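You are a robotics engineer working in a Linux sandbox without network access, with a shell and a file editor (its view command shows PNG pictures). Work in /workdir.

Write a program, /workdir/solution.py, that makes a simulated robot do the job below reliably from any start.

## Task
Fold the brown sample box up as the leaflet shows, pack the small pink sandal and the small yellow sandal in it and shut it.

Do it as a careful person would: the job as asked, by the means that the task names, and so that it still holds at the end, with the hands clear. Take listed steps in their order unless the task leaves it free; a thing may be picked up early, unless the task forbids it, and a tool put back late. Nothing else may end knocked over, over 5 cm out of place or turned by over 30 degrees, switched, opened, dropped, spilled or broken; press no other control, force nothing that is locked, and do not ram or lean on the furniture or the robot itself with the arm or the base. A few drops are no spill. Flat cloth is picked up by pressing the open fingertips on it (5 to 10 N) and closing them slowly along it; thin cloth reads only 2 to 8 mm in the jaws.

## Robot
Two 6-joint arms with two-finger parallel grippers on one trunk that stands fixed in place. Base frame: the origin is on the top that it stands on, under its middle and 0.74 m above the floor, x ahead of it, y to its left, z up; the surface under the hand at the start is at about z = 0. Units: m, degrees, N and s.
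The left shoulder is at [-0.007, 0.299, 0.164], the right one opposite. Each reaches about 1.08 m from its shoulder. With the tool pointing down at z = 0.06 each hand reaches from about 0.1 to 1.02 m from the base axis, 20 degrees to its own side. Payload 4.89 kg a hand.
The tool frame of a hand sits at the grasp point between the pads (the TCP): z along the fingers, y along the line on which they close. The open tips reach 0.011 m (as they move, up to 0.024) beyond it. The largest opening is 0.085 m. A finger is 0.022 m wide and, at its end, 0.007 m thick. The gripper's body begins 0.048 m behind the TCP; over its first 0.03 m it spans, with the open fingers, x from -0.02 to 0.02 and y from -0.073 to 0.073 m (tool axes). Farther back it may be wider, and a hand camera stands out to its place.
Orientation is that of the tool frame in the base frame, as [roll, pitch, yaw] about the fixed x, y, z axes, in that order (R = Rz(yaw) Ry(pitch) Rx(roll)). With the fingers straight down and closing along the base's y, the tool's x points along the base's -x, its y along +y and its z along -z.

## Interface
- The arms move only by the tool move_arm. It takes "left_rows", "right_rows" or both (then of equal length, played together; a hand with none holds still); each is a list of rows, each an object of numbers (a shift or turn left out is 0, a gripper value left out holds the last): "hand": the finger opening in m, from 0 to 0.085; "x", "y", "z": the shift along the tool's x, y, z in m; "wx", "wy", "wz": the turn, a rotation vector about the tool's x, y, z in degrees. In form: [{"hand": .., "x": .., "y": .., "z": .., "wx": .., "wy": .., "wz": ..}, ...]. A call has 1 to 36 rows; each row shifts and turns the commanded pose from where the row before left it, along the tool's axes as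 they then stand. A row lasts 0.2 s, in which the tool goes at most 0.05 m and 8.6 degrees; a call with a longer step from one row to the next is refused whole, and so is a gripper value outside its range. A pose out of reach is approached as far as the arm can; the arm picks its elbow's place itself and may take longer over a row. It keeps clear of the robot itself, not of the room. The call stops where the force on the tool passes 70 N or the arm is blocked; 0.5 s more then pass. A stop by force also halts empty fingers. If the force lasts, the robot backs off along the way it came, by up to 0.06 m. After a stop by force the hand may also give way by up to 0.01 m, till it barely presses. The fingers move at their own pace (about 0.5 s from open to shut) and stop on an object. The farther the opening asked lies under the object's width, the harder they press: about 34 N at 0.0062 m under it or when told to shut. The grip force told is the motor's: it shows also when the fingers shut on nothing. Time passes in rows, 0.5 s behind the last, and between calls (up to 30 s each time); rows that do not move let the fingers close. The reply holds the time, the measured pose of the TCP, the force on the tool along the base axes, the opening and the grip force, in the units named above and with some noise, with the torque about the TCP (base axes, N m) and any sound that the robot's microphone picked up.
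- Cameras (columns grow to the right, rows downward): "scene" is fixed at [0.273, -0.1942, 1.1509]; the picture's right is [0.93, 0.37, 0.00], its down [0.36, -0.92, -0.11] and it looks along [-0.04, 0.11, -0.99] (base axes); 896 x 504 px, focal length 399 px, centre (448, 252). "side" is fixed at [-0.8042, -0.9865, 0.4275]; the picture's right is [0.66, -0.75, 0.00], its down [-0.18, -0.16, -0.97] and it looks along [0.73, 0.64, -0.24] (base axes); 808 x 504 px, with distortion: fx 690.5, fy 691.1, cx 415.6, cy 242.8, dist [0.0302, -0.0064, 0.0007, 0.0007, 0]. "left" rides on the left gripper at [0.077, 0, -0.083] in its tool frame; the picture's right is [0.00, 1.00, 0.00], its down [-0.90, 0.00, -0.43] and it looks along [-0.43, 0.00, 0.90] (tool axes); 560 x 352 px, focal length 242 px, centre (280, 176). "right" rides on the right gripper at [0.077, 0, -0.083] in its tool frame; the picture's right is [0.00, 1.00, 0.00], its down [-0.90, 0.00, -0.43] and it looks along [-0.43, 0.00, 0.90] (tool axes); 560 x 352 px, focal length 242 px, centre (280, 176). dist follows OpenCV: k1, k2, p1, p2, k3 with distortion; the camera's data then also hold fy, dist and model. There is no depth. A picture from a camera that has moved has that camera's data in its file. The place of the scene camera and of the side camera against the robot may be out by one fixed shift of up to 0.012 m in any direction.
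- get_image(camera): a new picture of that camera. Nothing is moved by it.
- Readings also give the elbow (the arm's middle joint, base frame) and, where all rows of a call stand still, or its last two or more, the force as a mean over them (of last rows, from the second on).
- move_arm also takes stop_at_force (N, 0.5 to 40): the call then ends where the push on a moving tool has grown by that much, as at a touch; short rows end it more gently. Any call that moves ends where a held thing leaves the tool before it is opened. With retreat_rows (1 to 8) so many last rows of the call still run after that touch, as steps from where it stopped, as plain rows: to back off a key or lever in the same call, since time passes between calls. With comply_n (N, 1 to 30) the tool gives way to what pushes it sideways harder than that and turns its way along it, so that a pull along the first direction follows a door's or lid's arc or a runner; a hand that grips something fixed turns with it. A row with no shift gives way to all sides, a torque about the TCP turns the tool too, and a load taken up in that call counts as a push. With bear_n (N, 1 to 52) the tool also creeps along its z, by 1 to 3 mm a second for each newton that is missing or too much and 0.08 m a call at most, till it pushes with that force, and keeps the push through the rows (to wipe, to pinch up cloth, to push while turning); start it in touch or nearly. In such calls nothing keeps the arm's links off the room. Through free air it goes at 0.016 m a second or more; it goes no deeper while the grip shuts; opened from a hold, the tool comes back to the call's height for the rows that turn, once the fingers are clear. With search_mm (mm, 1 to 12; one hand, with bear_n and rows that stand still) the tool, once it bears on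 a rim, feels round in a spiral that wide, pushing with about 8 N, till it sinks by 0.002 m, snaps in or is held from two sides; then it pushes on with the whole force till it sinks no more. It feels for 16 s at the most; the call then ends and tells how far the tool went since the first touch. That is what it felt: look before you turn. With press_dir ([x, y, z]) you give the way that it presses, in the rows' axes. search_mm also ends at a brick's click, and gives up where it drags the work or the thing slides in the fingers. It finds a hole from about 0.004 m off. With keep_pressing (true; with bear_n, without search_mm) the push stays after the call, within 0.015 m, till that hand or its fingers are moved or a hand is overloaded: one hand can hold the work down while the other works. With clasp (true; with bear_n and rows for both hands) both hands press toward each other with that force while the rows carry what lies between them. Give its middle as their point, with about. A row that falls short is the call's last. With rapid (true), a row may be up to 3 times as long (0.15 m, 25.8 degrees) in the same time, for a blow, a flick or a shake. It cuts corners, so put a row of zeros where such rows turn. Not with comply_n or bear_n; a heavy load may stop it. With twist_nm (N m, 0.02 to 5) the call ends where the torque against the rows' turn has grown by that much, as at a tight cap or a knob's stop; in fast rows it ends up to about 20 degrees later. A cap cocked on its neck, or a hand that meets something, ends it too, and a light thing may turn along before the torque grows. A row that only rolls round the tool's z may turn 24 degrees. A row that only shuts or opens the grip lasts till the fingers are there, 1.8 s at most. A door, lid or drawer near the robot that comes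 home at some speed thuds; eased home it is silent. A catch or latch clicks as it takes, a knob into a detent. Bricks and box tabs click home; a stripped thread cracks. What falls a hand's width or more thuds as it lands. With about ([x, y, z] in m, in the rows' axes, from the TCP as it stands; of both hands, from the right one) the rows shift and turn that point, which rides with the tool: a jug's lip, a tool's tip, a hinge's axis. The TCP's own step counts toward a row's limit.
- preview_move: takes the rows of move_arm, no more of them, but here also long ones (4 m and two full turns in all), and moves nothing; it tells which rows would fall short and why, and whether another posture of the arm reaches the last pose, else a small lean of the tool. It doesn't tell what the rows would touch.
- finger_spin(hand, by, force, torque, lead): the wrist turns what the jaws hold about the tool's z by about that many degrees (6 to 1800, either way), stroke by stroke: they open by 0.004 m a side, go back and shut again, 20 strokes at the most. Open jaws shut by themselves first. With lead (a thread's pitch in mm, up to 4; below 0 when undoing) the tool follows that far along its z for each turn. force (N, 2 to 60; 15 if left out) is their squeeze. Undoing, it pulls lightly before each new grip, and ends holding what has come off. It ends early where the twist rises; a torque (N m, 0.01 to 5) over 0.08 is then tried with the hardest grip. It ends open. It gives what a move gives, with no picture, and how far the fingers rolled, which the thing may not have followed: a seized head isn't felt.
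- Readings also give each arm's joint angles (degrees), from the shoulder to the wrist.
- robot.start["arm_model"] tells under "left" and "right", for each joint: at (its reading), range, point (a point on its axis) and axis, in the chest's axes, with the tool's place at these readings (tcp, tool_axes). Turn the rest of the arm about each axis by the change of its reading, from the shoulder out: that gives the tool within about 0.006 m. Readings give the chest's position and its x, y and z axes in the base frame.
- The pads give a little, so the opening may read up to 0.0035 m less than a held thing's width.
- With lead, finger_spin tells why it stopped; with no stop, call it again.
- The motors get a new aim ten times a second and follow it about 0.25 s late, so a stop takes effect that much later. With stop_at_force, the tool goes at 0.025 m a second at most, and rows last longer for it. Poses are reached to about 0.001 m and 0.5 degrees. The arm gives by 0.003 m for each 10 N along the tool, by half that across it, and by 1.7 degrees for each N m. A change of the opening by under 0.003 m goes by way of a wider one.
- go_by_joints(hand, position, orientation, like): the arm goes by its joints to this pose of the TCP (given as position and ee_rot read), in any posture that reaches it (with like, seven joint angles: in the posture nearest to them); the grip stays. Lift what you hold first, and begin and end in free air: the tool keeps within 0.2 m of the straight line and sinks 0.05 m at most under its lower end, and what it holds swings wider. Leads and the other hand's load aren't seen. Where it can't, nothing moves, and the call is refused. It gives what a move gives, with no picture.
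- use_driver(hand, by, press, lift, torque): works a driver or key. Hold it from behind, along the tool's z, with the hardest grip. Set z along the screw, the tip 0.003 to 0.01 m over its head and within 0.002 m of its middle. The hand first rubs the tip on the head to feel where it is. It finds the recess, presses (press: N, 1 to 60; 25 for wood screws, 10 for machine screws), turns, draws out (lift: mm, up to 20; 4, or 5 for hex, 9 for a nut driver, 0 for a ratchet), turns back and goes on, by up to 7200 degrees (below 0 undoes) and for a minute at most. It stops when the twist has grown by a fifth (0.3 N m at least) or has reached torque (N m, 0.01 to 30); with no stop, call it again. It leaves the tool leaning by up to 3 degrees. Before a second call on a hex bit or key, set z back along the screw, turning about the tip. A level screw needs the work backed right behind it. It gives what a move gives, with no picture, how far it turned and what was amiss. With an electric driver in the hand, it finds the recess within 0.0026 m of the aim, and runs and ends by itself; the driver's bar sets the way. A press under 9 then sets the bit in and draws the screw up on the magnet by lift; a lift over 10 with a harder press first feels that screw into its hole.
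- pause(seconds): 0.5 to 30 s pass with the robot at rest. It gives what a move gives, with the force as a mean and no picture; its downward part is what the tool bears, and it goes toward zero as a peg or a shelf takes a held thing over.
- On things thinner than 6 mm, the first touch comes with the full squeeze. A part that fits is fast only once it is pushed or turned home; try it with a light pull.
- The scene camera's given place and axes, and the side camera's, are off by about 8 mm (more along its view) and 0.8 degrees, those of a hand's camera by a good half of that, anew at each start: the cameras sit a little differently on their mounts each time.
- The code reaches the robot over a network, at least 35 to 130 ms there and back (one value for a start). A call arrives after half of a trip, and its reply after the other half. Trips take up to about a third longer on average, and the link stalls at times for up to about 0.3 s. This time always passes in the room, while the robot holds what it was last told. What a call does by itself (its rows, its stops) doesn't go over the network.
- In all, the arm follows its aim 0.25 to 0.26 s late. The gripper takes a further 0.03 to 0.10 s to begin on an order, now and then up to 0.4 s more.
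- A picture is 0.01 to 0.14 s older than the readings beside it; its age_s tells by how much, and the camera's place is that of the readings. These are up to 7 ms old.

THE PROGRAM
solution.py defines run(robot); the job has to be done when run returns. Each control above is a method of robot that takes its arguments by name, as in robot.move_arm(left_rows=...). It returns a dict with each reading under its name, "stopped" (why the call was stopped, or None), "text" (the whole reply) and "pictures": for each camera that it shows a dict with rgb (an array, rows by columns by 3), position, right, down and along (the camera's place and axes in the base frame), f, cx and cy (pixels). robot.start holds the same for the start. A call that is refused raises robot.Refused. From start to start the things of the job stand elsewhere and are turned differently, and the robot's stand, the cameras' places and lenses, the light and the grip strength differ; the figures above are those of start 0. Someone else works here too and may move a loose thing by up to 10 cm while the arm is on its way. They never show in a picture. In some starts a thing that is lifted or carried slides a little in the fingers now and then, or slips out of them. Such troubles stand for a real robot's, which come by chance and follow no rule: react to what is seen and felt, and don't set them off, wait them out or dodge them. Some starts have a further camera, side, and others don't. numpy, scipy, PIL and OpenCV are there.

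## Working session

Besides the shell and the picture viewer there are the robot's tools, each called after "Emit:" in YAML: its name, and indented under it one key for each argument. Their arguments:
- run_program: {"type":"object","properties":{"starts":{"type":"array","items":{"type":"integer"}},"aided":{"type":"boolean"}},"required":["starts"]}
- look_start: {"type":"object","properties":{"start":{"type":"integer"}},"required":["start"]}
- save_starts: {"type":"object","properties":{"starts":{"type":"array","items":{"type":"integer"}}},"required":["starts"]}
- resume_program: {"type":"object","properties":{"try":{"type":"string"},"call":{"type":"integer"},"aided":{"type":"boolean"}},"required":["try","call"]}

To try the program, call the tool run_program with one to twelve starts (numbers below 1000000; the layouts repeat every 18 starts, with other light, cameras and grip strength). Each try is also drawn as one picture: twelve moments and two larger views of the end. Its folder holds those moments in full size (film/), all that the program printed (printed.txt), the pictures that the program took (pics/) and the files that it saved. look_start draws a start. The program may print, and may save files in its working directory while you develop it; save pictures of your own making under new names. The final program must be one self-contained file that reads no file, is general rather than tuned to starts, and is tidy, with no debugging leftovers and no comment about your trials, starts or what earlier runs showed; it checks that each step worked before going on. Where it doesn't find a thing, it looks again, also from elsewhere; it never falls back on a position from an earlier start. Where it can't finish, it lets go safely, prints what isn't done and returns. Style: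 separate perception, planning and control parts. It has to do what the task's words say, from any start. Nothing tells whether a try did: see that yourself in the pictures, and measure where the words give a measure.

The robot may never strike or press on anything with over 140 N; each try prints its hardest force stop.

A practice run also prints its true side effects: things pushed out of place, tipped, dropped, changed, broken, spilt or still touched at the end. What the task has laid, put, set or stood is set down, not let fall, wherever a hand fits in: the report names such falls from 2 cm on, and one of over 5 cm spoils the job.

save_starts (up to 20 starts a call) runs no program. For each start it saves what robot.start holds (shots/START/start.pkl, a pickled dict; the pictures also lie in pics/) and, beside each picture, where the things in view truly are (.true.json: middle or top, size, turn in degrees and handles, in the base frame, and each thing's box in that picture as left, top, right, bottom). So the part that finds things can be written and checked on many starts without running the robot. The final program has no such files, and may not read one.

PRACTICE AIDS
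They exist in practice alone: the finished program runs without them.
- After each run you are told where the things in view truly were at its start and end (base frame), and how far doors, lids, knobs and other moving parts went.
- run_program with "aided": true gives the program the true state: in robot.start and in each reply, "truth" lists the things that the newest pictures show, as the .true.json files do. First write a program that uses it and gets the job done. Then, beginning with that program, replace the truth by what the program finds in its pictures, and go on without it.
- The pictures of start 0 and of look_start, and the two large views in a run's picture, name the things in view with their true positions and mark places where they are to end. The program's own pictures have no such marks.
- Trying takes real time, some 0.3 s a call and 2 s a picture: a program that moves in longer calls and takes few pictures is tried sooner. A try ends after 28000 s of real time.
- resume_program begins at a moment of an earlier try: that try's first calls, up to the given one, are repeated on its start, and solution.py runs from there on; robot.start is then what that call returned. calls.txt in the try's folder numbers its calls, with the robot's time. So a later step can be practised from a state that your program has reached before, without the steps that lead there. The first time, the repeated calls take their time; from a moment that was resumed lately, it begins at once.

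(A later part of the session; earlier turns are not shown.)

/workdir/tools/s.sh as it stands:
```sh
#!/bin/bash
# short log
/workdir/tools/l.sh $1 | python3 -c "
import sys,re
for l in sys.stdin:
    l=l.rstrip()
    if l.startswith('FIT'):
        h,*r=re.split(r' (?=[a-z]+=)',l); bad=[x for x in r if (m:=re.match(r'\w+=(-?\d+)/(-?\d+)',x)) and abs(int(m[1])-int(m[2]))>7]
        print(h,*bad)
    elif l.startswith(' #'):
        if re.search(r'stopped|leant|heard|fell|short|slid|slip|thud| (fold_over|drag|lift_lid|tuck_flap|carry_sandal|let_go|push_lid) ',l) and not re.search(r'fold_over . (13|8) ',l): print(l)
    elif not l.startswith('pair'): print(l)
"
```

View /workdir/v/o.png

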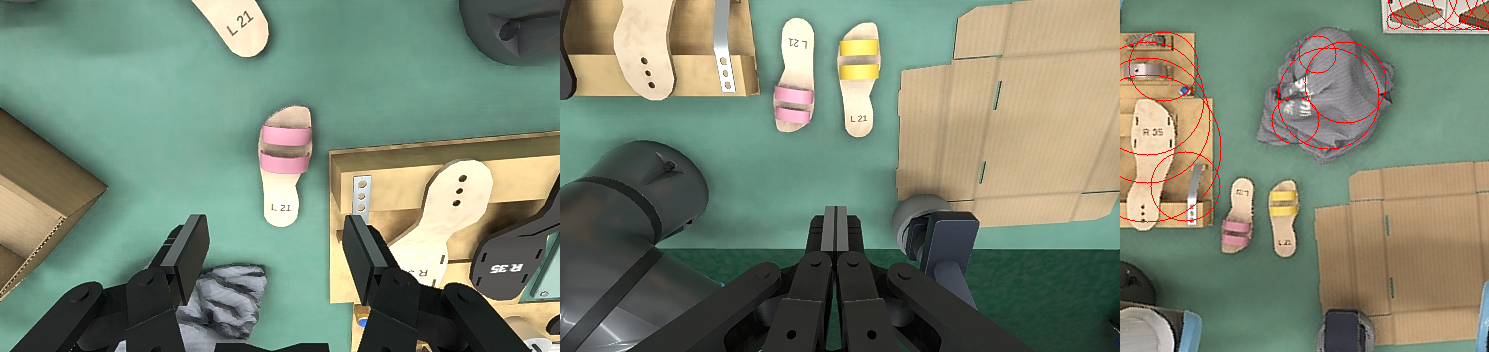

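```bash
cd /workdir; wc -l src/*; cat tools/b.sh; cat exp/all.py; cat tools/t.sh tools/r.sh tools/sub.py
```

```text
   81 src/a_base.py
   89 src/a_things.py
  295 src/a_vision.py
  147 src/b_kin.py
  243 src/c_plan.py
   66 src/d_view.py
  220 src/e_fold.py
   77 src/f_pack.py
  144 src/i_ctrl.py
  492 src/j_job.py
   83 src/z_dev.py
 1937 total
#!/bin/bash
# b.sh exp.py [run call]
cd /workdir; cat src/[a-y]_*.py src/z_dev.py $1 > solution.py
python3 - $2 $3 >> solution.py <<'Q'
import sys,json,glob
r=None
if len(sys.argv)>2:
    for f in glob.glob('runs/%s*/**/aims.txt'%sys.argv[1],recursive=True):
        for l in open(f):
            j=json.loads(l)
            if j[0]==int(sys.argv[2]): r=j
    assert r
print('RESUME=',r)
Q
python3 -m py_compile solution.py; date
def main(spy,job): job.work()
#!/bin/bash
# terse log of last n runs
for i in $(seq $1 -1 1); do /workdir/tools/s.sh $i | grep -E "^runs|PRINT|EXC|END|UNSOUND|stopped|SLOW|slid|slip|thud|fell|^FIT.*/" | cut -c1-200; done; date
#!/bin/bash
# r.sh run from to
awk -v a=$2 -v b=$3 '{ if (match($0,/#[0-9]+/)) n=substr($0,RSTART+1,RLENGTH-1)+0; if (n>=a && n<=b) print }' /workdir/runs/$1/log.txt | cut -c1-${4:-190}
def sub(f,a,b):
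    f='/workdir/src/'+f+'.py'; s=open(f).read(); assert s.count(a)==1,(f,a,s.count(a)); open(f,'w').write(s.replace(a,b))
```

```bash
cd /workdir; cat src/j_job.py | head -520
```

```text
# ----------------------------------------------------------------------------------------------
# Control: the folds
# ----------------------------------------------------------------------------------------------

def prise_edge(arms, hand, stroke):
    """Pushes on a flat panel's edge and takes it along upward, so that it stays ajar."""
    radius, depth = stroke.crease.reach + 0.006, 0.0025
    arms.settle(hand, stroke.start)
    for _ in range(3):
        if arms.move(hand, stroke.at(radius + FINGER, -depth, RAKE), step=0.004):
            return
        if arms.force(hand)[2] > 5:
            break
        depth += (8 - arms.force(hand)[2]) / 3500
    ground = arms.pose(hand)[0][2]
    radius -= 0.008
    for _ in range(6):
        if arms.move(hand, stroke.at(radius + FINGER, -depth, RAKE), step=0.004) or arms.pose(hand)[0][2] > ground + 0.0018:
            return
        felt = arms.force(hand) @ stroke.crease.out
        if felt > 10:
            break
        radius -= min(0.0035, (13 - felt) / 2000)
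    arms.move(hand, *stroke.prise(radius, depth))


def raise_panel(arms, hand, hold, stroke, angle):
    """Prises a panel ajar if it is flat, then takes it with the fingers' backs till it stands."""
    holder, ajar = OTHER[hand], angle > 12
    arms.pin(holder, hold, 40)
    for _ in range(6):
        if not ajar:
            prise_edge(arms, hand, stroke)
        arms.must(hand, raised(stroke.start, max(arms.aim[hand][0][2] - stroke.start[0][2], 0.0)), stroke.start, step=0.02)
        arms.move(hand, stroke.pose(15), *stroke.arc(15, 85, 7))
        ajar = arms.force(hand)[2] > 8
        if not ajar and (angle > 40 or arms.force(hand) @ stroke.crease.out > 1.8):
            return
        if arms.force(holder)[2] < 25:
            arms.bear_down(holder, hold, 40)
        if not ajar:
            arms.must(hand, raised(stroke.start, 0.04))
    raise Failed("the fingertips don't catch the panel's edge")


def fold_over(arms, hand, hold, stroke, angle, last):
    """Folds a panel far enough over that it springs back to where it belongs."""
    raise_panel(arms, hand, hold, stroke, angle)
    arms.must(hand, *stroke.arc(85, last - 25, 7), *stroke.arc(last - 25, last, 4), settle=3)
    arms.must(hand, *stroke.arc(last, 50, 12), raised(stroke.pose(50), 0.07))
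    arms.unpin(OTHER[hand], hold)


def pinch(arms, hand, what):
    if not 0.0012 < arms.grip(hand, 0.0, 3) < 0.007:
        raise Failed(f"the jaws missed {what}")


def twist_ear(arms, hand, hold, path, dwell):
    arms.pin(OTHER[hand], hold, 30)
    arms.must(hand, opened(path[0], 0.035))
    pinch(arms, hand, "the ear")
    arms.must(hand, *path[1:], swing=8.4, settle=dwell)
    clear = opened(path[-4], 0.035)
    arms.must(hand, *path[-2:-5:-1], swing=8.4)
    arms.must(hand, clear, clear, clear, backed(clear, 0.06))
    arms.unpin(OTHER[hand], hold)


def roll_front(arms, hand, hold, stroke, rise, roll, angle):
    """Rolls the front wall over the ears and keeps it in the jaws."""
    if angle > 20:
        arms.pin(OTHER[hand], hold, 40)
        arms.must(hand, raised(stroke.start, 0.02), step=0.02)
        rise = rise[1:]
    else:
        raise_panel(arms, hand, hold, stroke, 0.0)
    arms.must(hand, *rise, step=0.012)
    arms.must(hand, *roll, step=0.006)
    if not 0.006 < arms.grip(hand, 0.004, 3) < 0.018:
        raise Failed("the front wall isn't between the jaws")
    arms.unpin(OTHER[hand], hold)


def press_tabs(arms, hand, rim, tabs):
    """Presses on the front wall till its tabs click home, and stays on it lightly; tells how many did."""
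    clicks = 0
    arms.must(hand, raised(rim, 0.004))
    for depth in np.arange(0.004, 0.028, 0.003):
        stopped = arms.move(hand, raised(rim, -depth), step=0.004)
        clicks += arms.reading["text"].count("click")
        if stopped or clicks >= tabs or arms.force(hand)[2] > 58:
            break
    arms.must(hand, (arms.pose(hand)[0] - 0.003 * UP, *rim[1:]))
    return clicks


def lift_lid(arms, hand, hold, path):
    arms.pin(OTHER[hand], hold, 35)
    arms.must(hand, opened(path[0], 0.04))
    pinch(arms, hand, "the lid's wing")
    arms.must(hand, *path[1:], settle=23)
    clear = opened(path[6], 0.04)
    arms.must(hand, *path[-2:5:-1])
    arms.must(hand, clear, clear, clear, backed(clear, 0.06))
    arms.unpin(OTHER[hand], hold)


def push_lid(arms, hand, hold, path):
    arms.pin(OTHER[hand], hold, 25)
    arms.must(hand, *path[:-7])
    arms.must(hand, *path[-7:-3], step=0.01)
    arms.must(hand, *path[-3:], step=0.01)
    arms.unpin(OTHER[hand], hold)


def tuck_flap(arms, hand, box, along, shove):
    """The hand that straddles the lid presses it home while the other guides the flap in."""
    axes, (over, start, middle, end) = arms.aim[hand][1], shove
    arms.must(OTHER[hand], start)
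    arms.must(OTHER[hand], middle, end, step=0.006)
    arms.must(hand, straddle(box, along, axes, 11), step=0.003)
    arms.must(OTHER[hand], raised(start, 0.003), over)
    arms.must(hand, straddle(box, along, axes, -3), step=0.003, settle=3)
    position, _, opening = arms.aim[hand]
    clear = (position - 0.006 * box.v + 0.004 * UP, axes, opening)
    arms.must(hand, clear, raised(clear, 0.1))


# ----------------------------------------------------------------------------------------------
# Control: the job
# ----------------------------------------------------------------------------------------------

TRIES = 5
SHUT = {"back": 89.0, "lid": 92.0, "flap": 88.0}


def chosen(scored, what):
    if scored[1] is None:
        raise Failed(f"no room to {what}")
    return scored[1]


class Job:
    """What is known of the box, the sandals and the table, and the steps of the work."""

    def __init__(self, robot):
        self.robot, self.arms = robot, Arms(robot)
        self.mounts, self.heaps = np.zeros(MOUNT_DOUBT.shape), None
        self.box, self.angles, self.clicks = None, dict(FLAT), 0
        self.sandals, self.packed = {}, set()
        self.guesses, self.tried = [{}], []

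    def room(self, box=None, without=None, lid=None):
        """The room with the box at that place, without a sandal, and with the lid's sweep between two angles."""
        if self.heaps is None:
            return Room(floor=0.17)
        box, swing = box or self.box, self.angles["back"] + self.angles["lid"]
        ends, up = panel_edges(box, self.angles)
        lid = lid or (swing > 12 and (swing - 7, swing + 7))
        sandals = [sandal for colour, sandal in self.sandals.items() if colour != without and (without or colour not in self.packed)]
        return Room(self.heaps, [part for sandal in sandals for part in sandal_parts(sandal)],
                    [(*edge, CARD / 2) for edge in ends[up]] + (lid_sweep(box, *lid) if lid else []))

    def views(self, *cameras):
        return [View(name, self.robot.get_image(camera=name)["pictures"][name], self.mounts) for name in cameras]

    def hover(self, options, what, hands=HANDS):
        """Brings a hand to the start of the best option, with the other out of its way; returns that hand and the option's number."""
        room = self.room()
        hand, number, other = chosen(plan_alone(room, options, self.arms.stands(room, hands)), what)
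        self.arms.reach(room, {hand: options[number][1][0], OTHER[hand]: other})
        return hand, number

    def peer(self, target, distance, yaw, hands=HANDS):
        """Takes a hand's camera to where it sees the target; returns its view."""
        room, options = self.room(), list(viewpoints(target, distance, yaw))
        options = [(cost, path) for cost, path in options if room.margin(Postures.along(hands[0], path), True).min() > 0] or options
        return self.views(self.hover(options, "look", hands)[0])[0]

    def survey(self):
        """Finds the box, the cameras' mounts, the sandals and the free part of the table."""
        self.mounts[:] = 0
        views = self.views(*CAMERAS)
        target = search_box(views, FLAT, *WORK_AREA, range(0, 360, 4)).at(0.02, 0.02)
        for hand in HANDS[::-1]:
            self.arms.reach(self.room(), {OTHER[hand]: RESTS[OTHER[hand]][-1]})
            views += [self.peer(target, distance, yaw, (hand,)) for distance, yaw in ((0.36, 180), (0.3, -90), (0.27, 0))]
            views += self.views("scene")
        fit = Fit(views, search_box(views[3:], FLAT, *WORK_AREA, range(0, 360, 4)), FLAT, calibrate=True)
        if not fit.sound:
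            raise Failed("the flat box isn't seen")
        self.box = fit.box
        views += [self.peer(vec(0.16, 0.14, 0), 0.34, 0, ("left",)), *self.views("scene")]
        self.spot_sandals(views[-2:])
        self.heaps = find_heaps(views, self.box, self.sandals.values())

    def spot_sandals(self, views):
        """Notes where the sandals lie, if their straps aren't where they were."""
        for colour in set(COLOURS) - self.packed:
            seen, known = search_sandal(views, colour, *WORK_AREA), self.sandals.get(colour)
            if seen and not (known and np.linalg.norm(seen.at(0.03, 0) - known.at(0.03, 0)) < 0.012):
                self.sandals[colour] = seen

    def find_sandal(self, colour):
        """Looks for a sandal near its last place, then all over the work area."""
        targets = [self.sandals[colour].origin] if colour in self.sandals else []
        targets += [vec(0.16, 0.14, 0), self.box.origin, vec(0.3, 0.05, 0), vec(0.08, 0.1, 0), vec(0.3, -0.3, 0)]
        for count, target in enumerate(targets):
            sandal = search_sandal([self.peer(target, 0.34, 90 * count), *self.views("scene")], colour, *WORK_AREA)
            if sandal:
                self.sandals[colour] = sandal
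                return
        raise Failed(f"the {colour} sandal isn't seen")

    def look(self):
        """Finds the box and its creases' angles again, from other viewpoints too if need be."""
        views = self.views(*CAMERAS)
        self.spot_sandals(views)
        for yaw in (180, -90, 0, 90, None):
            fit = track_box(views, self.box, self.angles, self.guesses)
            if fit.sound:
                self.box, self.angles, self.guesses = fit.box, fit.angles, [{}]
                return
            if yaw is not None:
                views = [*views[-2:], self.peer(fit.box.origin, 0.42, yaw), *self.views("scene")]
        raise Failed("the box isn't seen")

    def look_again(self):
        """Looks just before the hands touch the box."""
        before, aims = self.box, dict(self.arms.aim)
        self.look()
        if not self.box.near(before, 0.012, 4):
            raise Failed("the box isn't where it was")
        self.arms.reach(self.room(), aims)

    def persist(self, what, done, action, tries=TRIES):
        """Does a step till it is seen to be done."""
        self.tried, unsure = [], False
        for left in range(tries, -1, -1):
            try:
                if unsure:
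                    self.look()
                    unsure = False
                if done():
                    return
                if left:
                    action()
            except (Failed, self.robot.Refused) as trouble:
                print(f"Trouble with the step '{what}': {trouble}")
                self.arms.let_go()
                unsure = self.heaps is not None
        raise Failed(what)

    def drag(self, goal):
        options = list(drag_paths(self.box, goal, drag_load(self.box, self.heaps)))
        hand, number = self.hover(options, "slide the blank")
        self.look_again()
        _, start, end = options[number][1]
        self.arms.pin(hand, start, 14)
        shift = end[0] - start[0]
        shares = steps(0, 1, 1 / min(30, max(1, np.linalg.norm(shift) / 0.005)))
        self.arms.push(hand, -UP, 14, [share * shift for share in (*shares, 1, 1)])
        self.box = goal
        self.arms.settle(hand, raised(self.arms.aim[hand], 0.12))
        self.look()

    def overlap(self, boxes):
        return Room(self.heaps).crowding(boxes, self.angles)[1]

    def pull_clear(self):
        """Slides the flat blank out from under what lies on it."""
        for colour in COLOURS:
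            self.clear_away(colour)
        places = places_round(self.box, 0.1, (0,))
        self.drag(places[np.argmin(self.overlap(places))])

    def carry(self, goal):
        """Slides the box to the goal, or as far toward it as one grasp allows."""
        arms, room, sides = self.arms, self.room(), [side for side in (1, -1) if self.angles["side", side] > 60]
        route = plan_route(room, self.box, goal, self.angles)
        while len(route) > 1 and plan_alone(room, carry_paths(self.box, route, sides), arms.stands(room))[0] < 0:
            route = route[:len(route) * 2 // 3]
        hand, number = self.hover(list(carry_paths(self.box, route, sides)), "move the box")
        self.look_again()
        path = list(carry_paths(self.box, route, sides))[number][1]
        arms.must(hand, path[1])
        arms.must(hand, path[2], path[3], step=0.008, settle=2)
        if arms.width(hand) < 0.0012:
            raise Failed("the jaws missed the side wall")
        self.box = route[-1]
        arms.must(hand, *path[4:], settle=1)
        position, axes, _ = arms.aim[hand]
        clear = (position + 0.016 * np.sign(self.box.local(position)[0]) * self.box.u, axes, 0.07)
        arms.must(hand, (position, axes, 0.035), (position, axes, 0.035), clear, clear, backed(clear, 0.07))

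    def bring(self, place, options, sweep, lid, hands):
        """Moves the box to the place, or near it, where the panels have room to swing and the arms to work."""
        flat = max(self.angles["side", 1], self.angles["side", -1]) < 60
        places = places_round(self.box, 0.1, (0,)) if flat else places_round(place or self.box, 0.03, (0, 8, -8))
        if not flat and self.box.near(places[0], 0.012, 5):
            places.insert(0, self.box)
        high = np.max([self.room().crowding(places, {**self.angles, **angles})[0] for angles in sweep], 0)
        low, best = self.room().crowding(places, self.angles)[1], (HOPELESS, None)
        for i in np.argsort(np.maximum(high - 0.004, 0) + np.maximum(low - low[0] - 0.01, 0), kind="stable")[:20]:
            best = max(best, (plan_pair(self.room(places[i], lid=lid), options(places[i]), hands)[0], places[i]), key=lambda scored: scored[0])
            if best[0] >= FAIR:
                break
        goal = chosen(best, "work on the box")
        for _ in range(4):
            if self.box.near(goal, 0.008, 180 if flat else 2):
                return
            (self.drag if flat else self.carry)(goal)

    def set_up(self, place, options, sweep=({},), lid=None, hands=HANDS):
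        """Gets the box and both hands ready for one of the options; returns the working hand, the other's hold and the detail."""
        for colour in COLOURS:
            self.clear_away(colour)
        self.bring(place, options, sweep, lid, hands)
        ways = list(options(self.box))
        hand, number, hold = chosen(plan_pair(self.room(lid=lid), ways, hands, self.tried[:-1]), "work on the box")
        self.tried.append((hand, number))
        self.arms.reach(self.room(), {hand: ways[number][1][0], OTHER[hand]: backed(ways[number][2][hold][1], HOVER)})
        self.look_again()
        _, _, holds, detail = list(options(self.box))[number]
        return hand, holds[hold][1], detail

    def expect(self, *guesses):
        """Tells the next look how the creases may stand; they may also be as they were."""
        self.guesses = [*guesses, {}]

    def fold_panel(self, crease, place, options, last, *guesses):
        sweep = [{crease: angle} for angle in (14, 45, 90, last - 30)]
        hand, hold, stroke = self.set_up(place, lambda box: options(box, last), sweep)
        self.expect(*guesses, {crease: 30.0})
        fold_over(self.arms, hand, hold, stroke, self.angles[crease], last)
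        self.look()

    def fold_side(self, side, place):
        self.fold_panel(("side", side), place, lambda box, last: side_strokes(box, side, last), SIDE_FOLD,
                        {("side", side): 90.0, ("ear", side, 1): -39.0, ("ear", side, -1): -39.0})

    def fold_wing(self, side, place):
        self.fold_panel(("wing", side), place, lambda box, last: wing_strokes(box, side, last), WING_FOLD, {("wing", side): 90.0})

    def fold_flap(self, place):
        self.fold_panel("flap", place, flap_strokes, FLAP_FOLD, {"flap": float(FLAP_REST)})

    def fold_ear(self, side, end, place):
        ear = ("ear", side, end)
        hand, hold, path = self.set_up(place, lambda box: ear_twists(box, side, end, self.angles[ear]))
        self.expect({ear: 90.0}, {ear: 20.0})
        twist_ear(self.arms, hand, hold, path, 24 if end < 0 else 5)
        self.look()

    def fold_front(self, place):
        arms = self.arms
        hand, hold, detail = self.set_up(place, front_rolls, [{"inner": 90}, {"front": 45, "inner": 90}], hands=("left",))
        self.expect({"front": 90.0, "top": 85.0, "inner": 95.0}, {"front": 50.0, "top": 35.0, "inner": 65.0},
                    {"front": 50.0, "top": 3.0, "inner": 54.0}, {"inner": 45.0})
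        roll_front(arms, hand, hold, *detail, self.angles["front"])
        self.press_rim(1, {OTHER[hand]: [arms.aim[hand]]})
        for side in (-1, 1):
            if self.clicks == 1:
                self.press_rim(side, arms.stands(self.room()))

    def press_rim(self, side, stands):
        """Presses the front wall home on one side; the other hand, if it holds the wall, lets go meanwhile."""
        arms, options = self.arms, list(rim_presses(self.box, side))
        hand, number, other = chosen(plan_alone(self.room(), options, stands), "press the tabs home")
        over, rim = options[number][1]
        arms.reach(self.room(), {hand: over, OTHER[hand]: other})
        self.clicks += press_tabs(arms, hand, rim, 2 - self.clicks)
        if other[0][2] < RIM:
            arms.grip(OTHER[hand], 0.035, 3)
            arms.must(OTHER[hand], raised(arms.aim[OTHER[hand]], 0.08), step=0.02)
        arms.must(hand, raised(rim, 0.008), over)
        self.look()

    def raise_back(self, place):
        hand, hold, path = self.set_up(place, lambda box: lid_lifts(box, self.angles["back"] + 0.6 * self.angles["lid"]), lid=(0, 90))
        self.expect({"back": 35.0, "lid": 0.0})
        lift_lid(self.arms, hand, hold, path)
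        self.look()

    def shut_lid(self, place):
        arms = self.arms
        hand, hold, (path, along) = self.set_up(place, lid_pushes, lid=(0, 180 - TUCK_GAP), hands=("right",))
        self.expect(SHUT, {"back": 68.0, "lid": 53.0}, {"back": 85.0, "lid": 65.0})
        push_lid(arms, hand, hold, path)
        room, options = self.room(lid=(175 - TUCK_GAP, 180 - TUCK_GAP)), list(flap_shoves(self.box, along))
        shove = options[chosen(plan_alone(room, options, {OTHER[hand]: [arms.aim[hand]]}), "tuck the flap in")[1]][1]
        arms.reach(room, {OTHER[hand]: shove[0]})
        tuck_flap(arms, hand, self.box, along, shove)
        self.robot.pause(seconds=3)
        self.look()

    def move_sandal(self, colour, goals, grips):
        """Takes a sandal to one of the goals and sets it down there; returns False if there is no way to."""
        arms, room, sandal = self.arms, self.room(without=colour), self.sandals[colour]
        choice = plan_transfer(room, sandal, goals, grips, arms.stands(room))[1] if goals else None
        if choice is None:
            return False
        hand, grip, (_, goal, ground), other = choice
        arms.reach(room, {hand: sandal_path(sandal, grip, 0.072)[0], OTHER[hand]: other})
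        seen = search_sandal(self.views(hand), colour, sandal.origin[:2] - 0.03, sandal.origin[:2] + 0.03)
        if seen is None or not seen.near(sandal, 0.02, 12):
            self.find_sandal(colour)
            raise Failed(f"the {colour} sandal isn't where it was")
        over, pick = sandal_path(seen, grip, 0.072, CARD * (off_blank(self.box, seen.origin) < 0))
        above, place = sandal_path(goal, grip, 0.01, ground)
        arms.must(hand, raised(pick, 0.05), pick, step=0.025)
        gripped = arms.grip(hand, 0.01, 3) > 0.02
        if gripped:
            self.carry_sandal(room, hand, opened(over, 0.01), above, place)
            gripped = arms.width(hand) > 0.02
        arms.grip(hand, max(0.06, min(0.085, arms.width(hand) + 0.008)), 3)
        arms.must(hand, raised(arms.aim[hand], max(0.0, over[0][2] - arms.aim[hand][0][2])))
        self.sandals[colour] = gripped and search_sandal(self.views(hand), colour, goal.origin[:2] - 0.05, goal.origin[:2] + 0.05) or seen
        if self.sandals[colour] is seen:
            self.find_sandal(colour)
            raise Failed(f"the jaws missed the {colour} sandal or lost it")
        return True

    def carry_sandal(self, room, hand, over, above, place):
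        """Takes what the jaws hold to its place; if the way is barred, it is put back."""
        arms, pick = self.arms, self.arms.aim[hand]
        try:
            arms.must(hand, over, step=0.025)
            if arms.width(hand) > 0.02:
                arms.reach(room, {hand: above}, SANDAL_REACH)
            if arms.width(hand) > 0.02:
                arms.must(hand, raised(place, 0.02), step=0.025)
                arms.move(hand, raised(place, 0.0005), step=0.008)
        except Failed:
            arms.move(hand, raised(arms.aim[hand], over[0][2] - arms.aim[hand][0][2]), over, pick, step=0.025)
            raise

    def park(self, colour, boxes):
        goals = parking_goals(self.room(without=colour), boxes)
        if not self.move_sandal(colour, goals, GRIPS):
            raise Failed(f"no room to put the {colour} sandal aside")

    def clear_away(self, colour):
        """Puts a sandal aside if it lies where the box will need room."""
        boxes = [self.box, *(WORK_PLACES if self.angles["back"] < 12 else ())]
        for _ in range(TRIES):
            if colour not in self.sandals:
                self.find_sandal(colour)
            if colour in self.packed or room_beside(self.sandals[colour], boxes) > 0.012:
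                return
            self.park(colour, boxes)

    def pack(self, colour):
        self.look()
        goals = packing_goals(self.box, [self.sandals[other] for other in self.packed])
        if self.move_sandal(colour, goals, [grip for grip in GRIPS if abs(grip[1]) < 40 and abs(grip[2]) < 10]):
            self.look()
            if lies_in(self.box, self.sandals[colour]):
                self.packed.add(colour)
        else:
            self.park(colour, [self.box])

    def work(self):
        def stands(crease, least):
            return lambda: self.angles[crease] > least

        self.persist("find the box", lambda: self.heaps is not None, self.survey, 3)
        self.persist("pull the blank clear", lambda: self.overlap([self.box])[0] < 0.008, self.pull_clear)
        self.persist("fold the left side up", stands(("side", 1), 78), lambda: self.fold_side(1, None), 8)
        self.persist("fold the right side up", stands(("side", -1), 78), lambda: self.fold_side(-1, SIDE_PLACE))
        for side, end, place in ((1, 1, SIDE_PLACE), (1, -1, SIDE_PLACE), (-1, 1, SIDE_PLACE), (-1, -1, FRONT_PLACE)):
            self.persist("turn an ear in", stands(("ear", side, end), 70), lambda: self.fold_ear(side, end, place))
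        self.persist("roll the front wall in", lambda: self.clicks and self.angles["front"] > 78, lambda: self.fold_front(FRONT_PLACE))
        self.persist("fold the left wing", stands(("wing", 1), 78), lambda: self.fold_wing(1, FLAP_PLACE))
        self.persist("fold the flap", stands("flap", 45), lambda: self.fold_flap(FLAP_PLACE))
        self.persist("fold the right wing", stands(("wing", -1), 78), lambda: self.fold_wing(-1, WING_PLACE))
        self.persist("raise the back wall", stands("back", 27), lambda: self.raise_back(LID_PLACE))
        for colour in COLOURS:
            self.persist(f"pack the {colour} sandal", lambda: colour in self.packed, lambda: self.pack(colour), 8)
        self.persist("shut the lid", lambda: self.angles["back"] + self.angles["lid"] > 172, lambda: self.shut_lid(LID_PLACE))


def run(robot):
    job = Job(robot)
    try:
        job.work()
        print("The box is folded, packed and shut.")
    except (Failed, robot.Refused) as trouble:
        job.arms.let_go()
        print(f"Not done: {trouble}, and the steps after it.")
```

```bash
cd /workdir; cat src/a_base.py src/a_things.py src/a_vision.py
```

```text
import copy
import math
import re

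import cv2
import numpy as np
from scipy import ndimage, optimize
from scipy.spatial.transform import Rotation

# ----------------------------------------------------------------------------------------------
# Geometry
# ----------------------------------------------------------------------------------------------

UP = np.array([0.0, 0.0, 1.0])
HANDS = ("left", "right")
OTHER = {"left": "right", "right": "left"}


def vec(*parts):
    return np.array(parts, float)


def unit(v):
    v = np.asarray(v, float)
    return v / math.sqrt(v @ v)


def dots(a, b):
    return (a * b).sum(-1)


def cross(a, b):
    return vec(a[1] * b[2] - a[2] * b[1], a[2] * b[0] - a[0] * b[2], a[0] * b[1] - a[1] * b[0])


def sind(angle):
    return math.sin(math.radians(angle))


def cosd(angle):
    return math.cos(math.radians(angle))


def wrap(angle):
    return (angle + 180.0) % 360.0 - 180.0


def heading(angle):
    return vec(cosd(angle), sind(angle), 0.0)


def azimuth(v):
    return math.degrees(math.atan2(v[1], v[0]))


def turn(axis, angle):
    x, y, z = unit(axis)
    k = np.array([[0, -z, y], [z, 0, -x], [-y, x, 0]])
    return np.eye(3) + sind(angle) * k + (1 - cosd(angle)) * (k @ k)


def frame(z, x):
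    """Tool axes with the fingers along z and the camera side as near to x as can be."""
    z = unit(z)
    x = unit(x - z * (x @ z))
    return np.column_stack([x, cross(z, x), z])


def pointing_down(yaw, lean=0.0, toward=0.0):
    """Fingers down, camera side at azimuth yaw, the wrist leaning toward another azimuth."""
    return turn(heading(toward + 90), lean) @ frame(-UP, heading(yaw))


def steps(first, last, size):
    return np.linspace(first, last, max(1, math.ceil(abs(last - first) / size - 1e-9)) + 1)[1:]

def grid_over(low, counts, cell):
    """Places on the table, from the low corner on."""
    return np.stack(np.meshgrid(*(first + cell * np.arange(count) for first, count in zip(low, counts)), [0.0],
                                indexing="ij"), -1)[:, :, 0]


# ----------------------------------------------------------------------------------------------
# The box and the sandals
# ----------------------------------------------------------------------------------------------

CARD = 0.003
HALF_U, HALF_V, WALL, RIM = 0.1015, 0.0865, 0.058, 0.061
EAR_V, EAR = 0.083, 0.06
INNER_V, INNER = 0.151, 0.056
LID_V, LID, FLAP_V, FLAP = -0.145, 0.1625, -0.3075, 0.05
WING_U, WING = 0.097, 0.0495
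WING_OUTLINE = [(0.005, 0), (0.009, 0.012), (0.021, 0.025), (0.04, 0.038), (0.059, WING), (0.137, WING), (0.159, 0)]
EAR_OUTLINE = [(0, 0.003), (EAR, 0.003), (EAR, 0.047), (0.042, 0.057), (0, 0.057)]

COLOURS = ("pink", "yellow")
SOLE, SOLE_TOP = np.array([(-67, 0), (-62, 12), (-51, 18), (-20, 20), (6, 24), (28, 26), (44, 23), (58, 12), (68, -4), (68, -17),
                           (60, -22), (36, -26), (20, -26), (4, -20), (-13, -13), (-34, -19), (-50, -19), (-62, -12)]) / 1000, 0.011


class Failed(Exception):
    """A step that can't be done or didn't work."""


class Place:
    """A place and turn on the table. Of the box, u runs to its left side and v to its front wall; of a sandal, u to its toe."""

    def __init__(self, x, y, angle):
        self.origin, self.angle = vec(x, y, 0.0), wrap(angle)
        self.u, self.v = heading(angle), heading(angle + 90)
        self.axes = np.column_stack([self.u, self.v, UP])

    def at(self, u, v, z=0.0):
        return self.origin + u * self.u + v * self.v + z * UP

    def local(self, points):
        return (points - self.origin) @ self.axes

    def near(self, other, distance, angle):
        return np.linalg.norm(other.origin - self.origin) < distance and abs(wrap(other.angle - self.angle)) < angle


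def mirrored(half):
    return half + [(-u, v) for u, v in half[::-1]]


def blank():
    """The flat blank: for each convex panel its parent, a point of its crease, the way out from there, and its outline."""
    panels = {
        "base": (None, (0, 0), (0, 1), mirrored([(HALF_U, -HALF_V), (HALF_U, HALF_V)])),
        "front": ("base", (0, HALF_V), (0, 1), mirrored([(0.103, HALF_V), (0.103, 0.1445)])),
        "top": ("front", (0, 0.1445), (0, 1), mirrored([(0.103, 0.1445), (0.099, INNER_V)])),
        "inner": ("top", (0, INNER_V), (0, 1), mirrored([(0.099, INNER_V), (0.096, INNER_V + INNER)])),
        "back": ("base", (0, -HALF_V), (0, -1), mirrored([(0.103, -HALF_V), (0.103, LID_V)])),
        "lid": ("back", (0, LID_V), (0, -1), mirrored([(WING_U, LID_V), (WING_U, FLAP_V)])),
        "flap": ("lid", (0, FLAP_V), (0, -1), mirrored([(0.092, FLAP_V), (0.081, FLAP_V - FLAP)])),
    }
    for s in (1, -1):
        inner, outer = s * HALF_U, s * (HALF_U + WALL)
        panels["side", s] = ("base", (inner, 0), (s, 0), [(inner, -EAR_V), (outer, -EAR_V), (outer, EAR_V), (inner, EAR_V)])
        panels["wing", s] = ("lid", (s * WING_U, 0), (s, 0), [(s * (WING_U + out), LID_V - far) for far, out in WING_OUTLINE])
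        for e in (1, -1):
            panels["ear", s, e] = (("side", s), (0, e * EAR_V), (0, e),
                                   [(s * (HALF_U + up), e * (EAR_V + far)) for far, up in EAR_OUTLINE])
    return panels


PANELS = blank()
CREASES = list(PANELS)[1:]
SLABS = [np.array([(u, v, z) for u, v in panel[3] for z in (0, CARD)]) for panel in PANELS.values()]
FLAT = dict.fromkeys(CREASES, 0.0)


def panel_frames(box, angles):
    """For each panel, the turn and the shift that take it from the flat blank to where it is."""
    frames = {"base": (box.axes, box.origin)}
    for name in CREASES:
        parent, hinge, out, _ = PANELS[name]
        fold, hinge = turn(vec(out[1], -out[0], 0), angles[name]), vec(*hinge, CARD / 2)
        axes, origin = frames[parent]
        frames[name] = (axes @ fold, origin + axes @ (hinge - fold @ hinge))
    return np.array([axes for axes, _ in frames.values()]), np.array([origin for _, origin in frames.values()])


def off_blank(box, points):
    """How far the points lie outside the flat blank."""
    u, v, _ = np.moveaxis(box.local(points), -1, 0)
    return np.min([np.max([abs(u) - half, v - front, back - v], 0) for half, back, front in (
        (HALF_U + WALL, FLAP_V, EAR_V + EAR), (HALF_U, FLAP_V - FLAP, INNER_V + INNER))], 0)


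# ----------------------------------------------------------------------------------------------
# Perception
# ----------------------------------------------------------------------------------------------

CAMERAS = ("scene", "left", "right")
MOUNT_DOUBT = np.array([(0.008, 0.008, 0.016, 0.8, 0.8, 0.8, 0.3), *[(0.004, 0.004, 0.009, 0.4, 0.4, 0.4, 0.3)] * 2])
WORK_AREA = (vec(-0.06, -0.45), vec(0.42, 0.38))


def lookup(image, pixels):
    """The image's values at the pixels; zero beyond its border."""
    flat = pixels.astype(np.float32).reshape(len(pixels), -1, 2)
    return cv2.remap(image, flat, None, cv2.INTER_LINEAR).reshape(pixels.shape[:-1])


class View:
    """A picture, sorted by colour, with its camera. The mount holds that camera's shift, turn and edge bias."""

    def __init__(self, name, picture, mounts):
        self.camera, self.mounts = CAMERAS.index(name), mounts
        self.position = vec(*picture["position"])
        self.axes = frame(vec(*picture["along"]), vec(*picture["right"]))
        self.focal, self.centre = picture["f"], vec(picture["cx"], picture["cy"]) - 0.5
        rgb = cv2.GaussianBlur(np.asarray(picture["rgb"], np.float32), (0, 0), 0.8) + 4
        self.red, self.blue = (np.log(rgb[..., i] / rgb[..., 1]) for i in (0, 2))
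        self.light = rgb[..., 1]
        self.card = self.where((self.red > 0.06) & (self.red < 0.5) & (self.blue < -0.16) & (self.blue > -0.7))
        self.green = self.where((self.red < -0.13) & (self.blue < -0.02))
        self.straps = {"pink": self.where((self.red > 0.17) & (self.blue > -0.04)),
                       "yellow": self.where((self.red > -0.05) & (self.red < 0.4) & (self.blue < -0.6))}
        self.pale = np.maximum(self.where(self.red > 0) * np.clip(4 * self.blue + 1.7, 0.1, 1), self.straps["yellow"])

    def where(self, condition):
        return (condition & (self.light > 22)).astype(np.float32)

    def in_camera(self, points, mounts=None):
        mount = (self.mounts if mounts is None else mounts)[self.camera]
        return ((points - self.position) @ self.axes - mount[:3]) @ Rotation.from_rotvec(mount[3:6], degrees=True).as_matrix()

    def pixels(self, points, mounts=None):
        local = self.in_camera(points, mounts)
        return self.centre + self.focal * local[..., :2] / np.maximum(local[..., 2:], 0.02)

    def sample(self, image, points):
        return lookup(image, self.pixels(points))


def outline(view, frames):
    """Points along the box's outline in the view: their panel, place in the blank, pixel and outward direction."""
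    hulls, samples = [], []
    for panel, (slab, axes, origin) in enumerate(zip(SLABS, *frames)):
        corners = view.pixels(slab @ axes.T + origin)
        first = cv2.convexHull(corners.astype(np.float32), returnPoints=False).ravel()
        second = np.roll(first, -1)
        edges = corners[second] - corners[first]
        lengths = np.hypot(*edges.T) + 1e-9
        normals = edges[:, ::-1] * vec(1, -1) / lengths[:, None]
        hulls.append((normals, dots(normals, corners[first])))
        for a, b, length, normal in zip(slab[first], slab[second], lengths, normals):
            count = int(min(length / 4, np.linalg.norm(b - a) / 0.005))
            samples += [(panel, *(a + (b - a) * (i + 0.5) / count), *normal) for i in range(count)]
    samples = np.array(samples)
    panels, spots, normals = samples[:, 0].astype(int), samples[:, 1:4], samples[:, 4:]
    points = placed(frames, panels, spots)
    pixels = view.pixels(points)
    probes = pixels + vec(0, 4, -2.5)[:, None, None] * normals
    apart = np.min([(probes @ sides.T - offsets).max(-1) for sides, offsets in hulls], 0)
    kept = (apart[0] > -0.05) & (apart[1] > 2.5) & (apart[2] < -0.5) & (view.in_camera(points)[:, 2] > 0.05)
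    kept &= ((pixels > 0) & (pixels < view.light.shape[::-1])).all(1)
    return panels[kept], spots[kept], pixels[kept], normals[kept]


def placed(frames, panels, spots):
    return np.einsum("nij,nj->ni", frames[0][panels], spots) + frames[1][panels]


def card_edges(view, pixels, normals, reach):
    """How far out from each pixel the card gives way to the green ground; not a number where that isn't seen."""
    offsets = np.arange(-reach - 3, reach + 4.0)
    line = pixels[:, None] + offsets[:, None] * normals[:, None]
    red, card, green = lookup(view.red, line) + 0.05, lookup(view.card, line) > 0.7, lookup(view.green, line) > 0.7
    before, after = red[:, 3:-4], red[:, 4:-3]
    found = (before > 0) & (after <= 0) & (card[:, 1:-6] | card[:, :-7]) & (green[:, 6:-1] | green[:, 7:])
    places = np.where(found, offsets[3:-4] + before / np.maximum(before - after, 1e-6), np.inf)
    nearest = places[np.arange(len(places)), np.argmin(np.abs(places), 1)]
    return np.where(np.isfinite(nearest), nearest, np.nan)


class Fit:
    """The box's place and crease angles that make its outline agree with the views.

    The state holds x, y, the turn and the creases' angles, and with calibrate also the cameras' mounts."""

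    def __init__(self, views, box, angles, loose=(), calibrate=False):
        self.views, self.size = views, 3 + len(CREASES)
        self.state = self.expected = vec(*box.origin[:2], box.angle, *[angles[crease] for crease in CREASES])
        self.doubt = vec(0.01, 0.01, 3, *[15 if crease in loose else 4 if abs(angles[crease]) > 8 else 0.7 for crease in CREASES])
        if calibrate:
            self.state, self.doubt = np.append(self.state, views[0].mounts), np.append(self.doubt, MOUNT_DOUBT)
            self.expected = np.append(self.expected, 0 * MOUNT_DOUBT)
        self.refine(*(0.02, 0.012) * calibrate, 0.012, 0.007, 0.004, 0.003)
        self.box, self.angles = self.unpacked(self.state)
        self.agreed, self.denied = votes(views, self.box, self.angles)
        self.merit = self.agreed - self.denied
        self.plausible = self.agreed > max(40, 5 * self.denied)
        self.sound = self.plausible and (self.spread[:3] < (0.0012, 0.0012, 0.6)).all()

    @staticmethod
    def unpacked(state):
        return Place(*state[:3]), dict(zip(CREASES, state[3:]))

    def frames(self, state):
        return panel_frames(*self.unpacked(state))

    def mounts(self, state):
        return state[self.size:].reshape(3, -1) if len(state) > self.size else self.views[0].mounts

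    def matches(self, reach):
        for view in self.views:
            panels, spots, pixels, normals = outline(view, self.frames(self.state))
            if len(panels):
                pixel = np.median(view.in_camera(placed(self.frames(self.state), panels, spots))[:, 2]) / view.focal
                span = int(np.clip(reach / pixel, 3, 25))
                out = card_edges(view, pixels, normals, span)
                seen = ~np.isnan(out)
                yield view, panels[seen], spots[seen], (pixels + out[:, None] * normals)[seen], normals[seen], span

    def misses(self, state, matches):
        frames, mounts = self.frames(state), self.mounts(state)
        return np.concatenate([np.zeros(0)] + [
            dots(view.pixels(placed(frames, panels, spots), mounts) - pixels, normals) + mounts[view.camera, 6]
            for view, panels, spots, pixels, normals, _ in matches])

    def refine(self, *reaches):
        """Finds the edges within each reach of the outline in turn, and moves the outline onto them."""
        for reach in reaches:
            matches = list(self.matches(reach))
            misses = self.misses(self.state, matches)
            slopes = np.column_stack([(self.misses(self.state + 0.01 * step, matches) - misses) / 0.01
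                                      for step in np.diag(self.doubt)])
            spans = np.concatenate([np.zeros(0)] + [np.full(len(match[1]), match[-1]) for match in matches])
            offset, change = (self.state - self.expected) / self.doubt, np.zeros(len(self.state))
            for share in (1.0, 0.5, 0.3, 0.2, 0.2):
                weights = 0.3 / (1 + ((misses + slopes @ change) / (share * spans)) ** 2) ** 2
                covariance = np.linalg.inv(slopes.T * weights @ slopes + np.eye(len(change)))
                change = -covariance @ (slopes.T @ (weights * misses) + offset)
            self.state = self.state + change * self.doubt
            self.spread = np.sqrt(np.diag(covariance)) * self.doubt
            self.views[0].mounts[:] = self.mounts(self.state)


def votes(views, box, angles):
    """At how many points of the box's outline the views bear it out, and at how many they don't."""
    frames, agreed, denied = panel_frames(box, angles), 0, 0
    for view in views:
        _, _, pixels, normals = outline(view, frames)
        if len(pixels):
            met = np.abs(card_edges(view, pixels, normals, 3)) < 2
            wrong = (lookup(view.green, pixels - 2.5 * normals) > 0.7) | (lookup(view.card, pixels + 3 * normals) > 0.7)
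            agreed, denied = agreed + met.sum(), denied + (wrong & ~met).sum()
    return agreed, denied


def best_place(layers, low, high, angles, cell):
    """The place between low and high, and the turn, at which a pattern meets the most evidence.

    Each layer has points of the pattern, their weights, and a function that gives the evidence at places in the room."""
    margin = math.ceil(max(np.hypot(*points[:, :2].T).max() for points, _, _ in layers) / cell) + 1
    nx, ny = np.ceil((high - low) / cell).astype(int) + 1
    grid, terms = grid_over(low - margin * cell, (nx + 2 * margin, ny + 2 * margin), cell), []
    for points, weights, evidence in layers:
        maps = {height: evidence(grid + height * UP) for height in set(points[:, 2])}
        terms += [maps[height] * np.float32(weight) for height, weight in zip(points[:, 2], weights + np.zeros(len(points)))]
    points, best = np.concatenate([layer[0] for layer in layers]), (-np.inf,)
    for angle in angles:
        total = np.zeros((nx, ny), np.float32)
        for term, (i, j, _) in zip(terms, np.rint(points @ turn(UP, angle).T / cell).astype(int) + margin):
            total += term[i:i + nx, j:j + ny]
        i, j = np.unravel_index(np.argmax(total), total.shape)
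        best = max(best, (total[i, j], low[0] + cell * i, low[1] + cell * j, angle))
    return Place(*best[1:])


def search_box(views, angles, low, high, turns):
    """Roughly where the box lies: card on its panels and none round it."""
    frames, inside, around = panel_frames(Place(0, 0, 0), angles), [], []
    shadows = [cv2.convexHull((slab @ axes.T + origin)[:, :2].astype(np.float32)) for slab, axes, origin in zip(SLABS, *frames)]
    for panel, axes, origin in zip(PANELS.values(), *frames):
        corners = np.array([(*corner, CARD) for corner in panel[3]]) @ axes.T + origin
        for a, b in zip(corners, np.roll(corners, -1, 0)):
            out = unit(cross(b - a, axes[:, 2]))
            out *= np.sign(out @ (a - corners.mean(0)))
            for share in np.arange(0.008, np.linalg.norm(b - a), 0.02):
                point = a + share * unit(b - a)
                free = [far for far in (0.008, 0.025) if all(
                    cv2.pointPolygonTest(shadow, tuple((point + far * out)[:2]), True) < -0.004 for shadow in shadows)]
                around += [point + far * out for far in free]
                inside += [point - far * out for far in free or (0.01,)]
    points = np.array(inside + around)
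    points[:, 2] = np.round(points[:, 2] / 0.02) * 0.02

    def evidence(places):
        return sum(view.sample(view.card - view.green, places) for view in views)

    return best_place([(points, np.repeat([1.0, -1.0], [len(inside), len(around)]), evidence)], low, high, turns, 0.006)


def refolded(fit):
    """Tries other angles for one crease after another, while a good part of the outline is denied."""
    for _ in range(3):
        if fit.denied < 15:
            break
        changes = [(crease, fit.angles[crease] + sign * size) for crease in CREASES
                   for size in (4, 8, 15, 25, 40, 60, 85) for sign in (1, -1)]
        changes = [change for change in changes if min(-5, fit.angles[change[0]]) < change[1] < 115]
        changes.sort(key=lambda change: -np.subtract(*votes(fit.views, fit.box, {**fit.angles, change[0]: change[1]})))
        fits = [Fit(fit.views, fit.box, {**fit.angles, crease: angle}, {crease}) for crease, angle in changes[:3]]
        fits = [other for other in fits if other.agreed > fit.agreed + 10 and other.denied < fit.denied - 8]
        if not fits:
            break
        fit = max(fits, key=lambda other: other.merit)
    return fit


def track_box(views, box, angles, guesses):
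    """The best fit near the box's last place, or farther off. Each guess tells angles that creases may have now, the likeliest first."""
    loose = {crease for guess in guesses for crease in guess}

    def best_near(place):
        fits = [Fit(views, place, {**angles, **guess}, loose) for guess in guesses]
        best, unchanged = max(fits, key=lambda fit: fit.merit - 2 * fits.index(fit)), fits[guesses.index({})]
        if abs(best.merit - unchanged.merit) < 5 and any(abs(best.angles[crease] - unchanged.angles[crease]) > 25 for crease in loose):
            best.sound = False
        return best

    fit = best_near(box)
    if not fit.plausible:
        place = search_box(views, fit.angles, box.origin[:2] - 0.14, box.origin[:2] + 0.14, box.angle + np.arange(-60, 61, 4))
        fit = max(fit, best_near(place), key=lambda other: other.merit)
    return refolded(fit)


ON_STRAPS = np.array([(u, v, z) for u in (0.01, 0.016, 0.022, 0.037, 0.042, 0.047)
                      for v, z in ((0, 0.028), (0.009, 0.028), (-0.009, 0.028), (0.018, 0.022), (-0.018, 0.022))])
OFF_STRAPS = np.array([(u, v, 0.028) for u in (-0.006, 0.001, 0.03, 0.055, 0.062) for v in (0, 0.009, -0.009)]
                      + [(u, v, 0.022) for u in (0.01, 0.022, 0.037, 0.047) for v in (0.029, -0.029)])


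def search_sandal(views, colour, low, high):
    """The sandal's place, by its straps and its sole's outline; None if no view shows it."""
    along = np.roll(SOLE, -1, 0) - np.roll(SOLE, 1, 0)
    outward = along[:, ::-1] * vec(-1, 1) / np.hypot(*along.T)[:, None]

    def straps(places):
        return sum(view.sample(view.straps[colour], places) for view in views)

    def sole(places):
        return sum(view.sample(view.pale, places) for view in views)

    sandal = Place(0, 0, 0)
    for cell, turns in ((0.004, np.arange(0, 360, 10)), (0.001, np.arange(-12, 13, 1.5))):
        rim = np.array([(*point, SOLE_TOP) for side in (-1, 1) for point in SOLE + side * (cell + 0.001) * outward])
        sandal = best_place([(ON_STRAPS, 1.0, straps), (OFF_STRAPS, -0.7, straps), (rim, np.repeat([0.6, -0.6], len(SOLE)), sole)],
                            low, high, sandal.angle + turns, cell)
        low, high = sandal.origin[:2] - 0.008, sandal.origin[:2] + 0.008
    for view in views:
        on, off = (view.sample(view.straps[colour], points @ sandal.axes.T + sandal.origin).mean() for points in (ON_STRAPS, OFF_STRAPS))
        if on - off > 0.4 and unit(view.position - sandal.origin)[2] > 0.6:
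            return sandal
    return None


def find_heaps(views, box, sandals):
    """Domes (two ends, radius) over whatever else stands on the table ahead of the robot."""
    cell = 0.01
    grid = grid_over((0.17, -0.72), (46, 110), cell)

    def open_to(view, height):
        ground = view.position + (grid + height * UP - view.position) * view.position[2] / (view.position[2] - height)
        known = [(off_blank(box, ground) < cell) & (view.sample(view.card, ground) > 0.5)]
        known += [(np.abs(sandal.local(ground)) < (0.08, 0.04, 1)).all(-1) for sandal in sandals]
        return np.any(known, 0) | (view.sample(view.green * (view.red > -0.6), ground) > 0.5)

    free = np.all([np.any([open_to(view, height) for view in views], 0) for height in (0.0, 0.04)], 0)
    patches, _ = ndimage.label(free)
    depth = cell * (ndimage.distance_transform_edt(patches != np.argmax(np.bincount(patches[free]))) - 0.5)
    left, domes = depth.copy(), []
    while left.max() > 0.012 and len(domes) < 60:
        spot = np.unravel_index(np.argmax(left), left.shape)
        top = min(0.6 * depth[spot], 0.15 - depth[spot])
        domes.append((grid[spot] + min(0.0, top) * UP, grid[spot] + top * UP, depth[spot]))
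        left[np.linalg.norm(grid - grid[spot], axis=-1) + depth < 1.1 * depth[spot] + 0.014] = 0
    return domes
```

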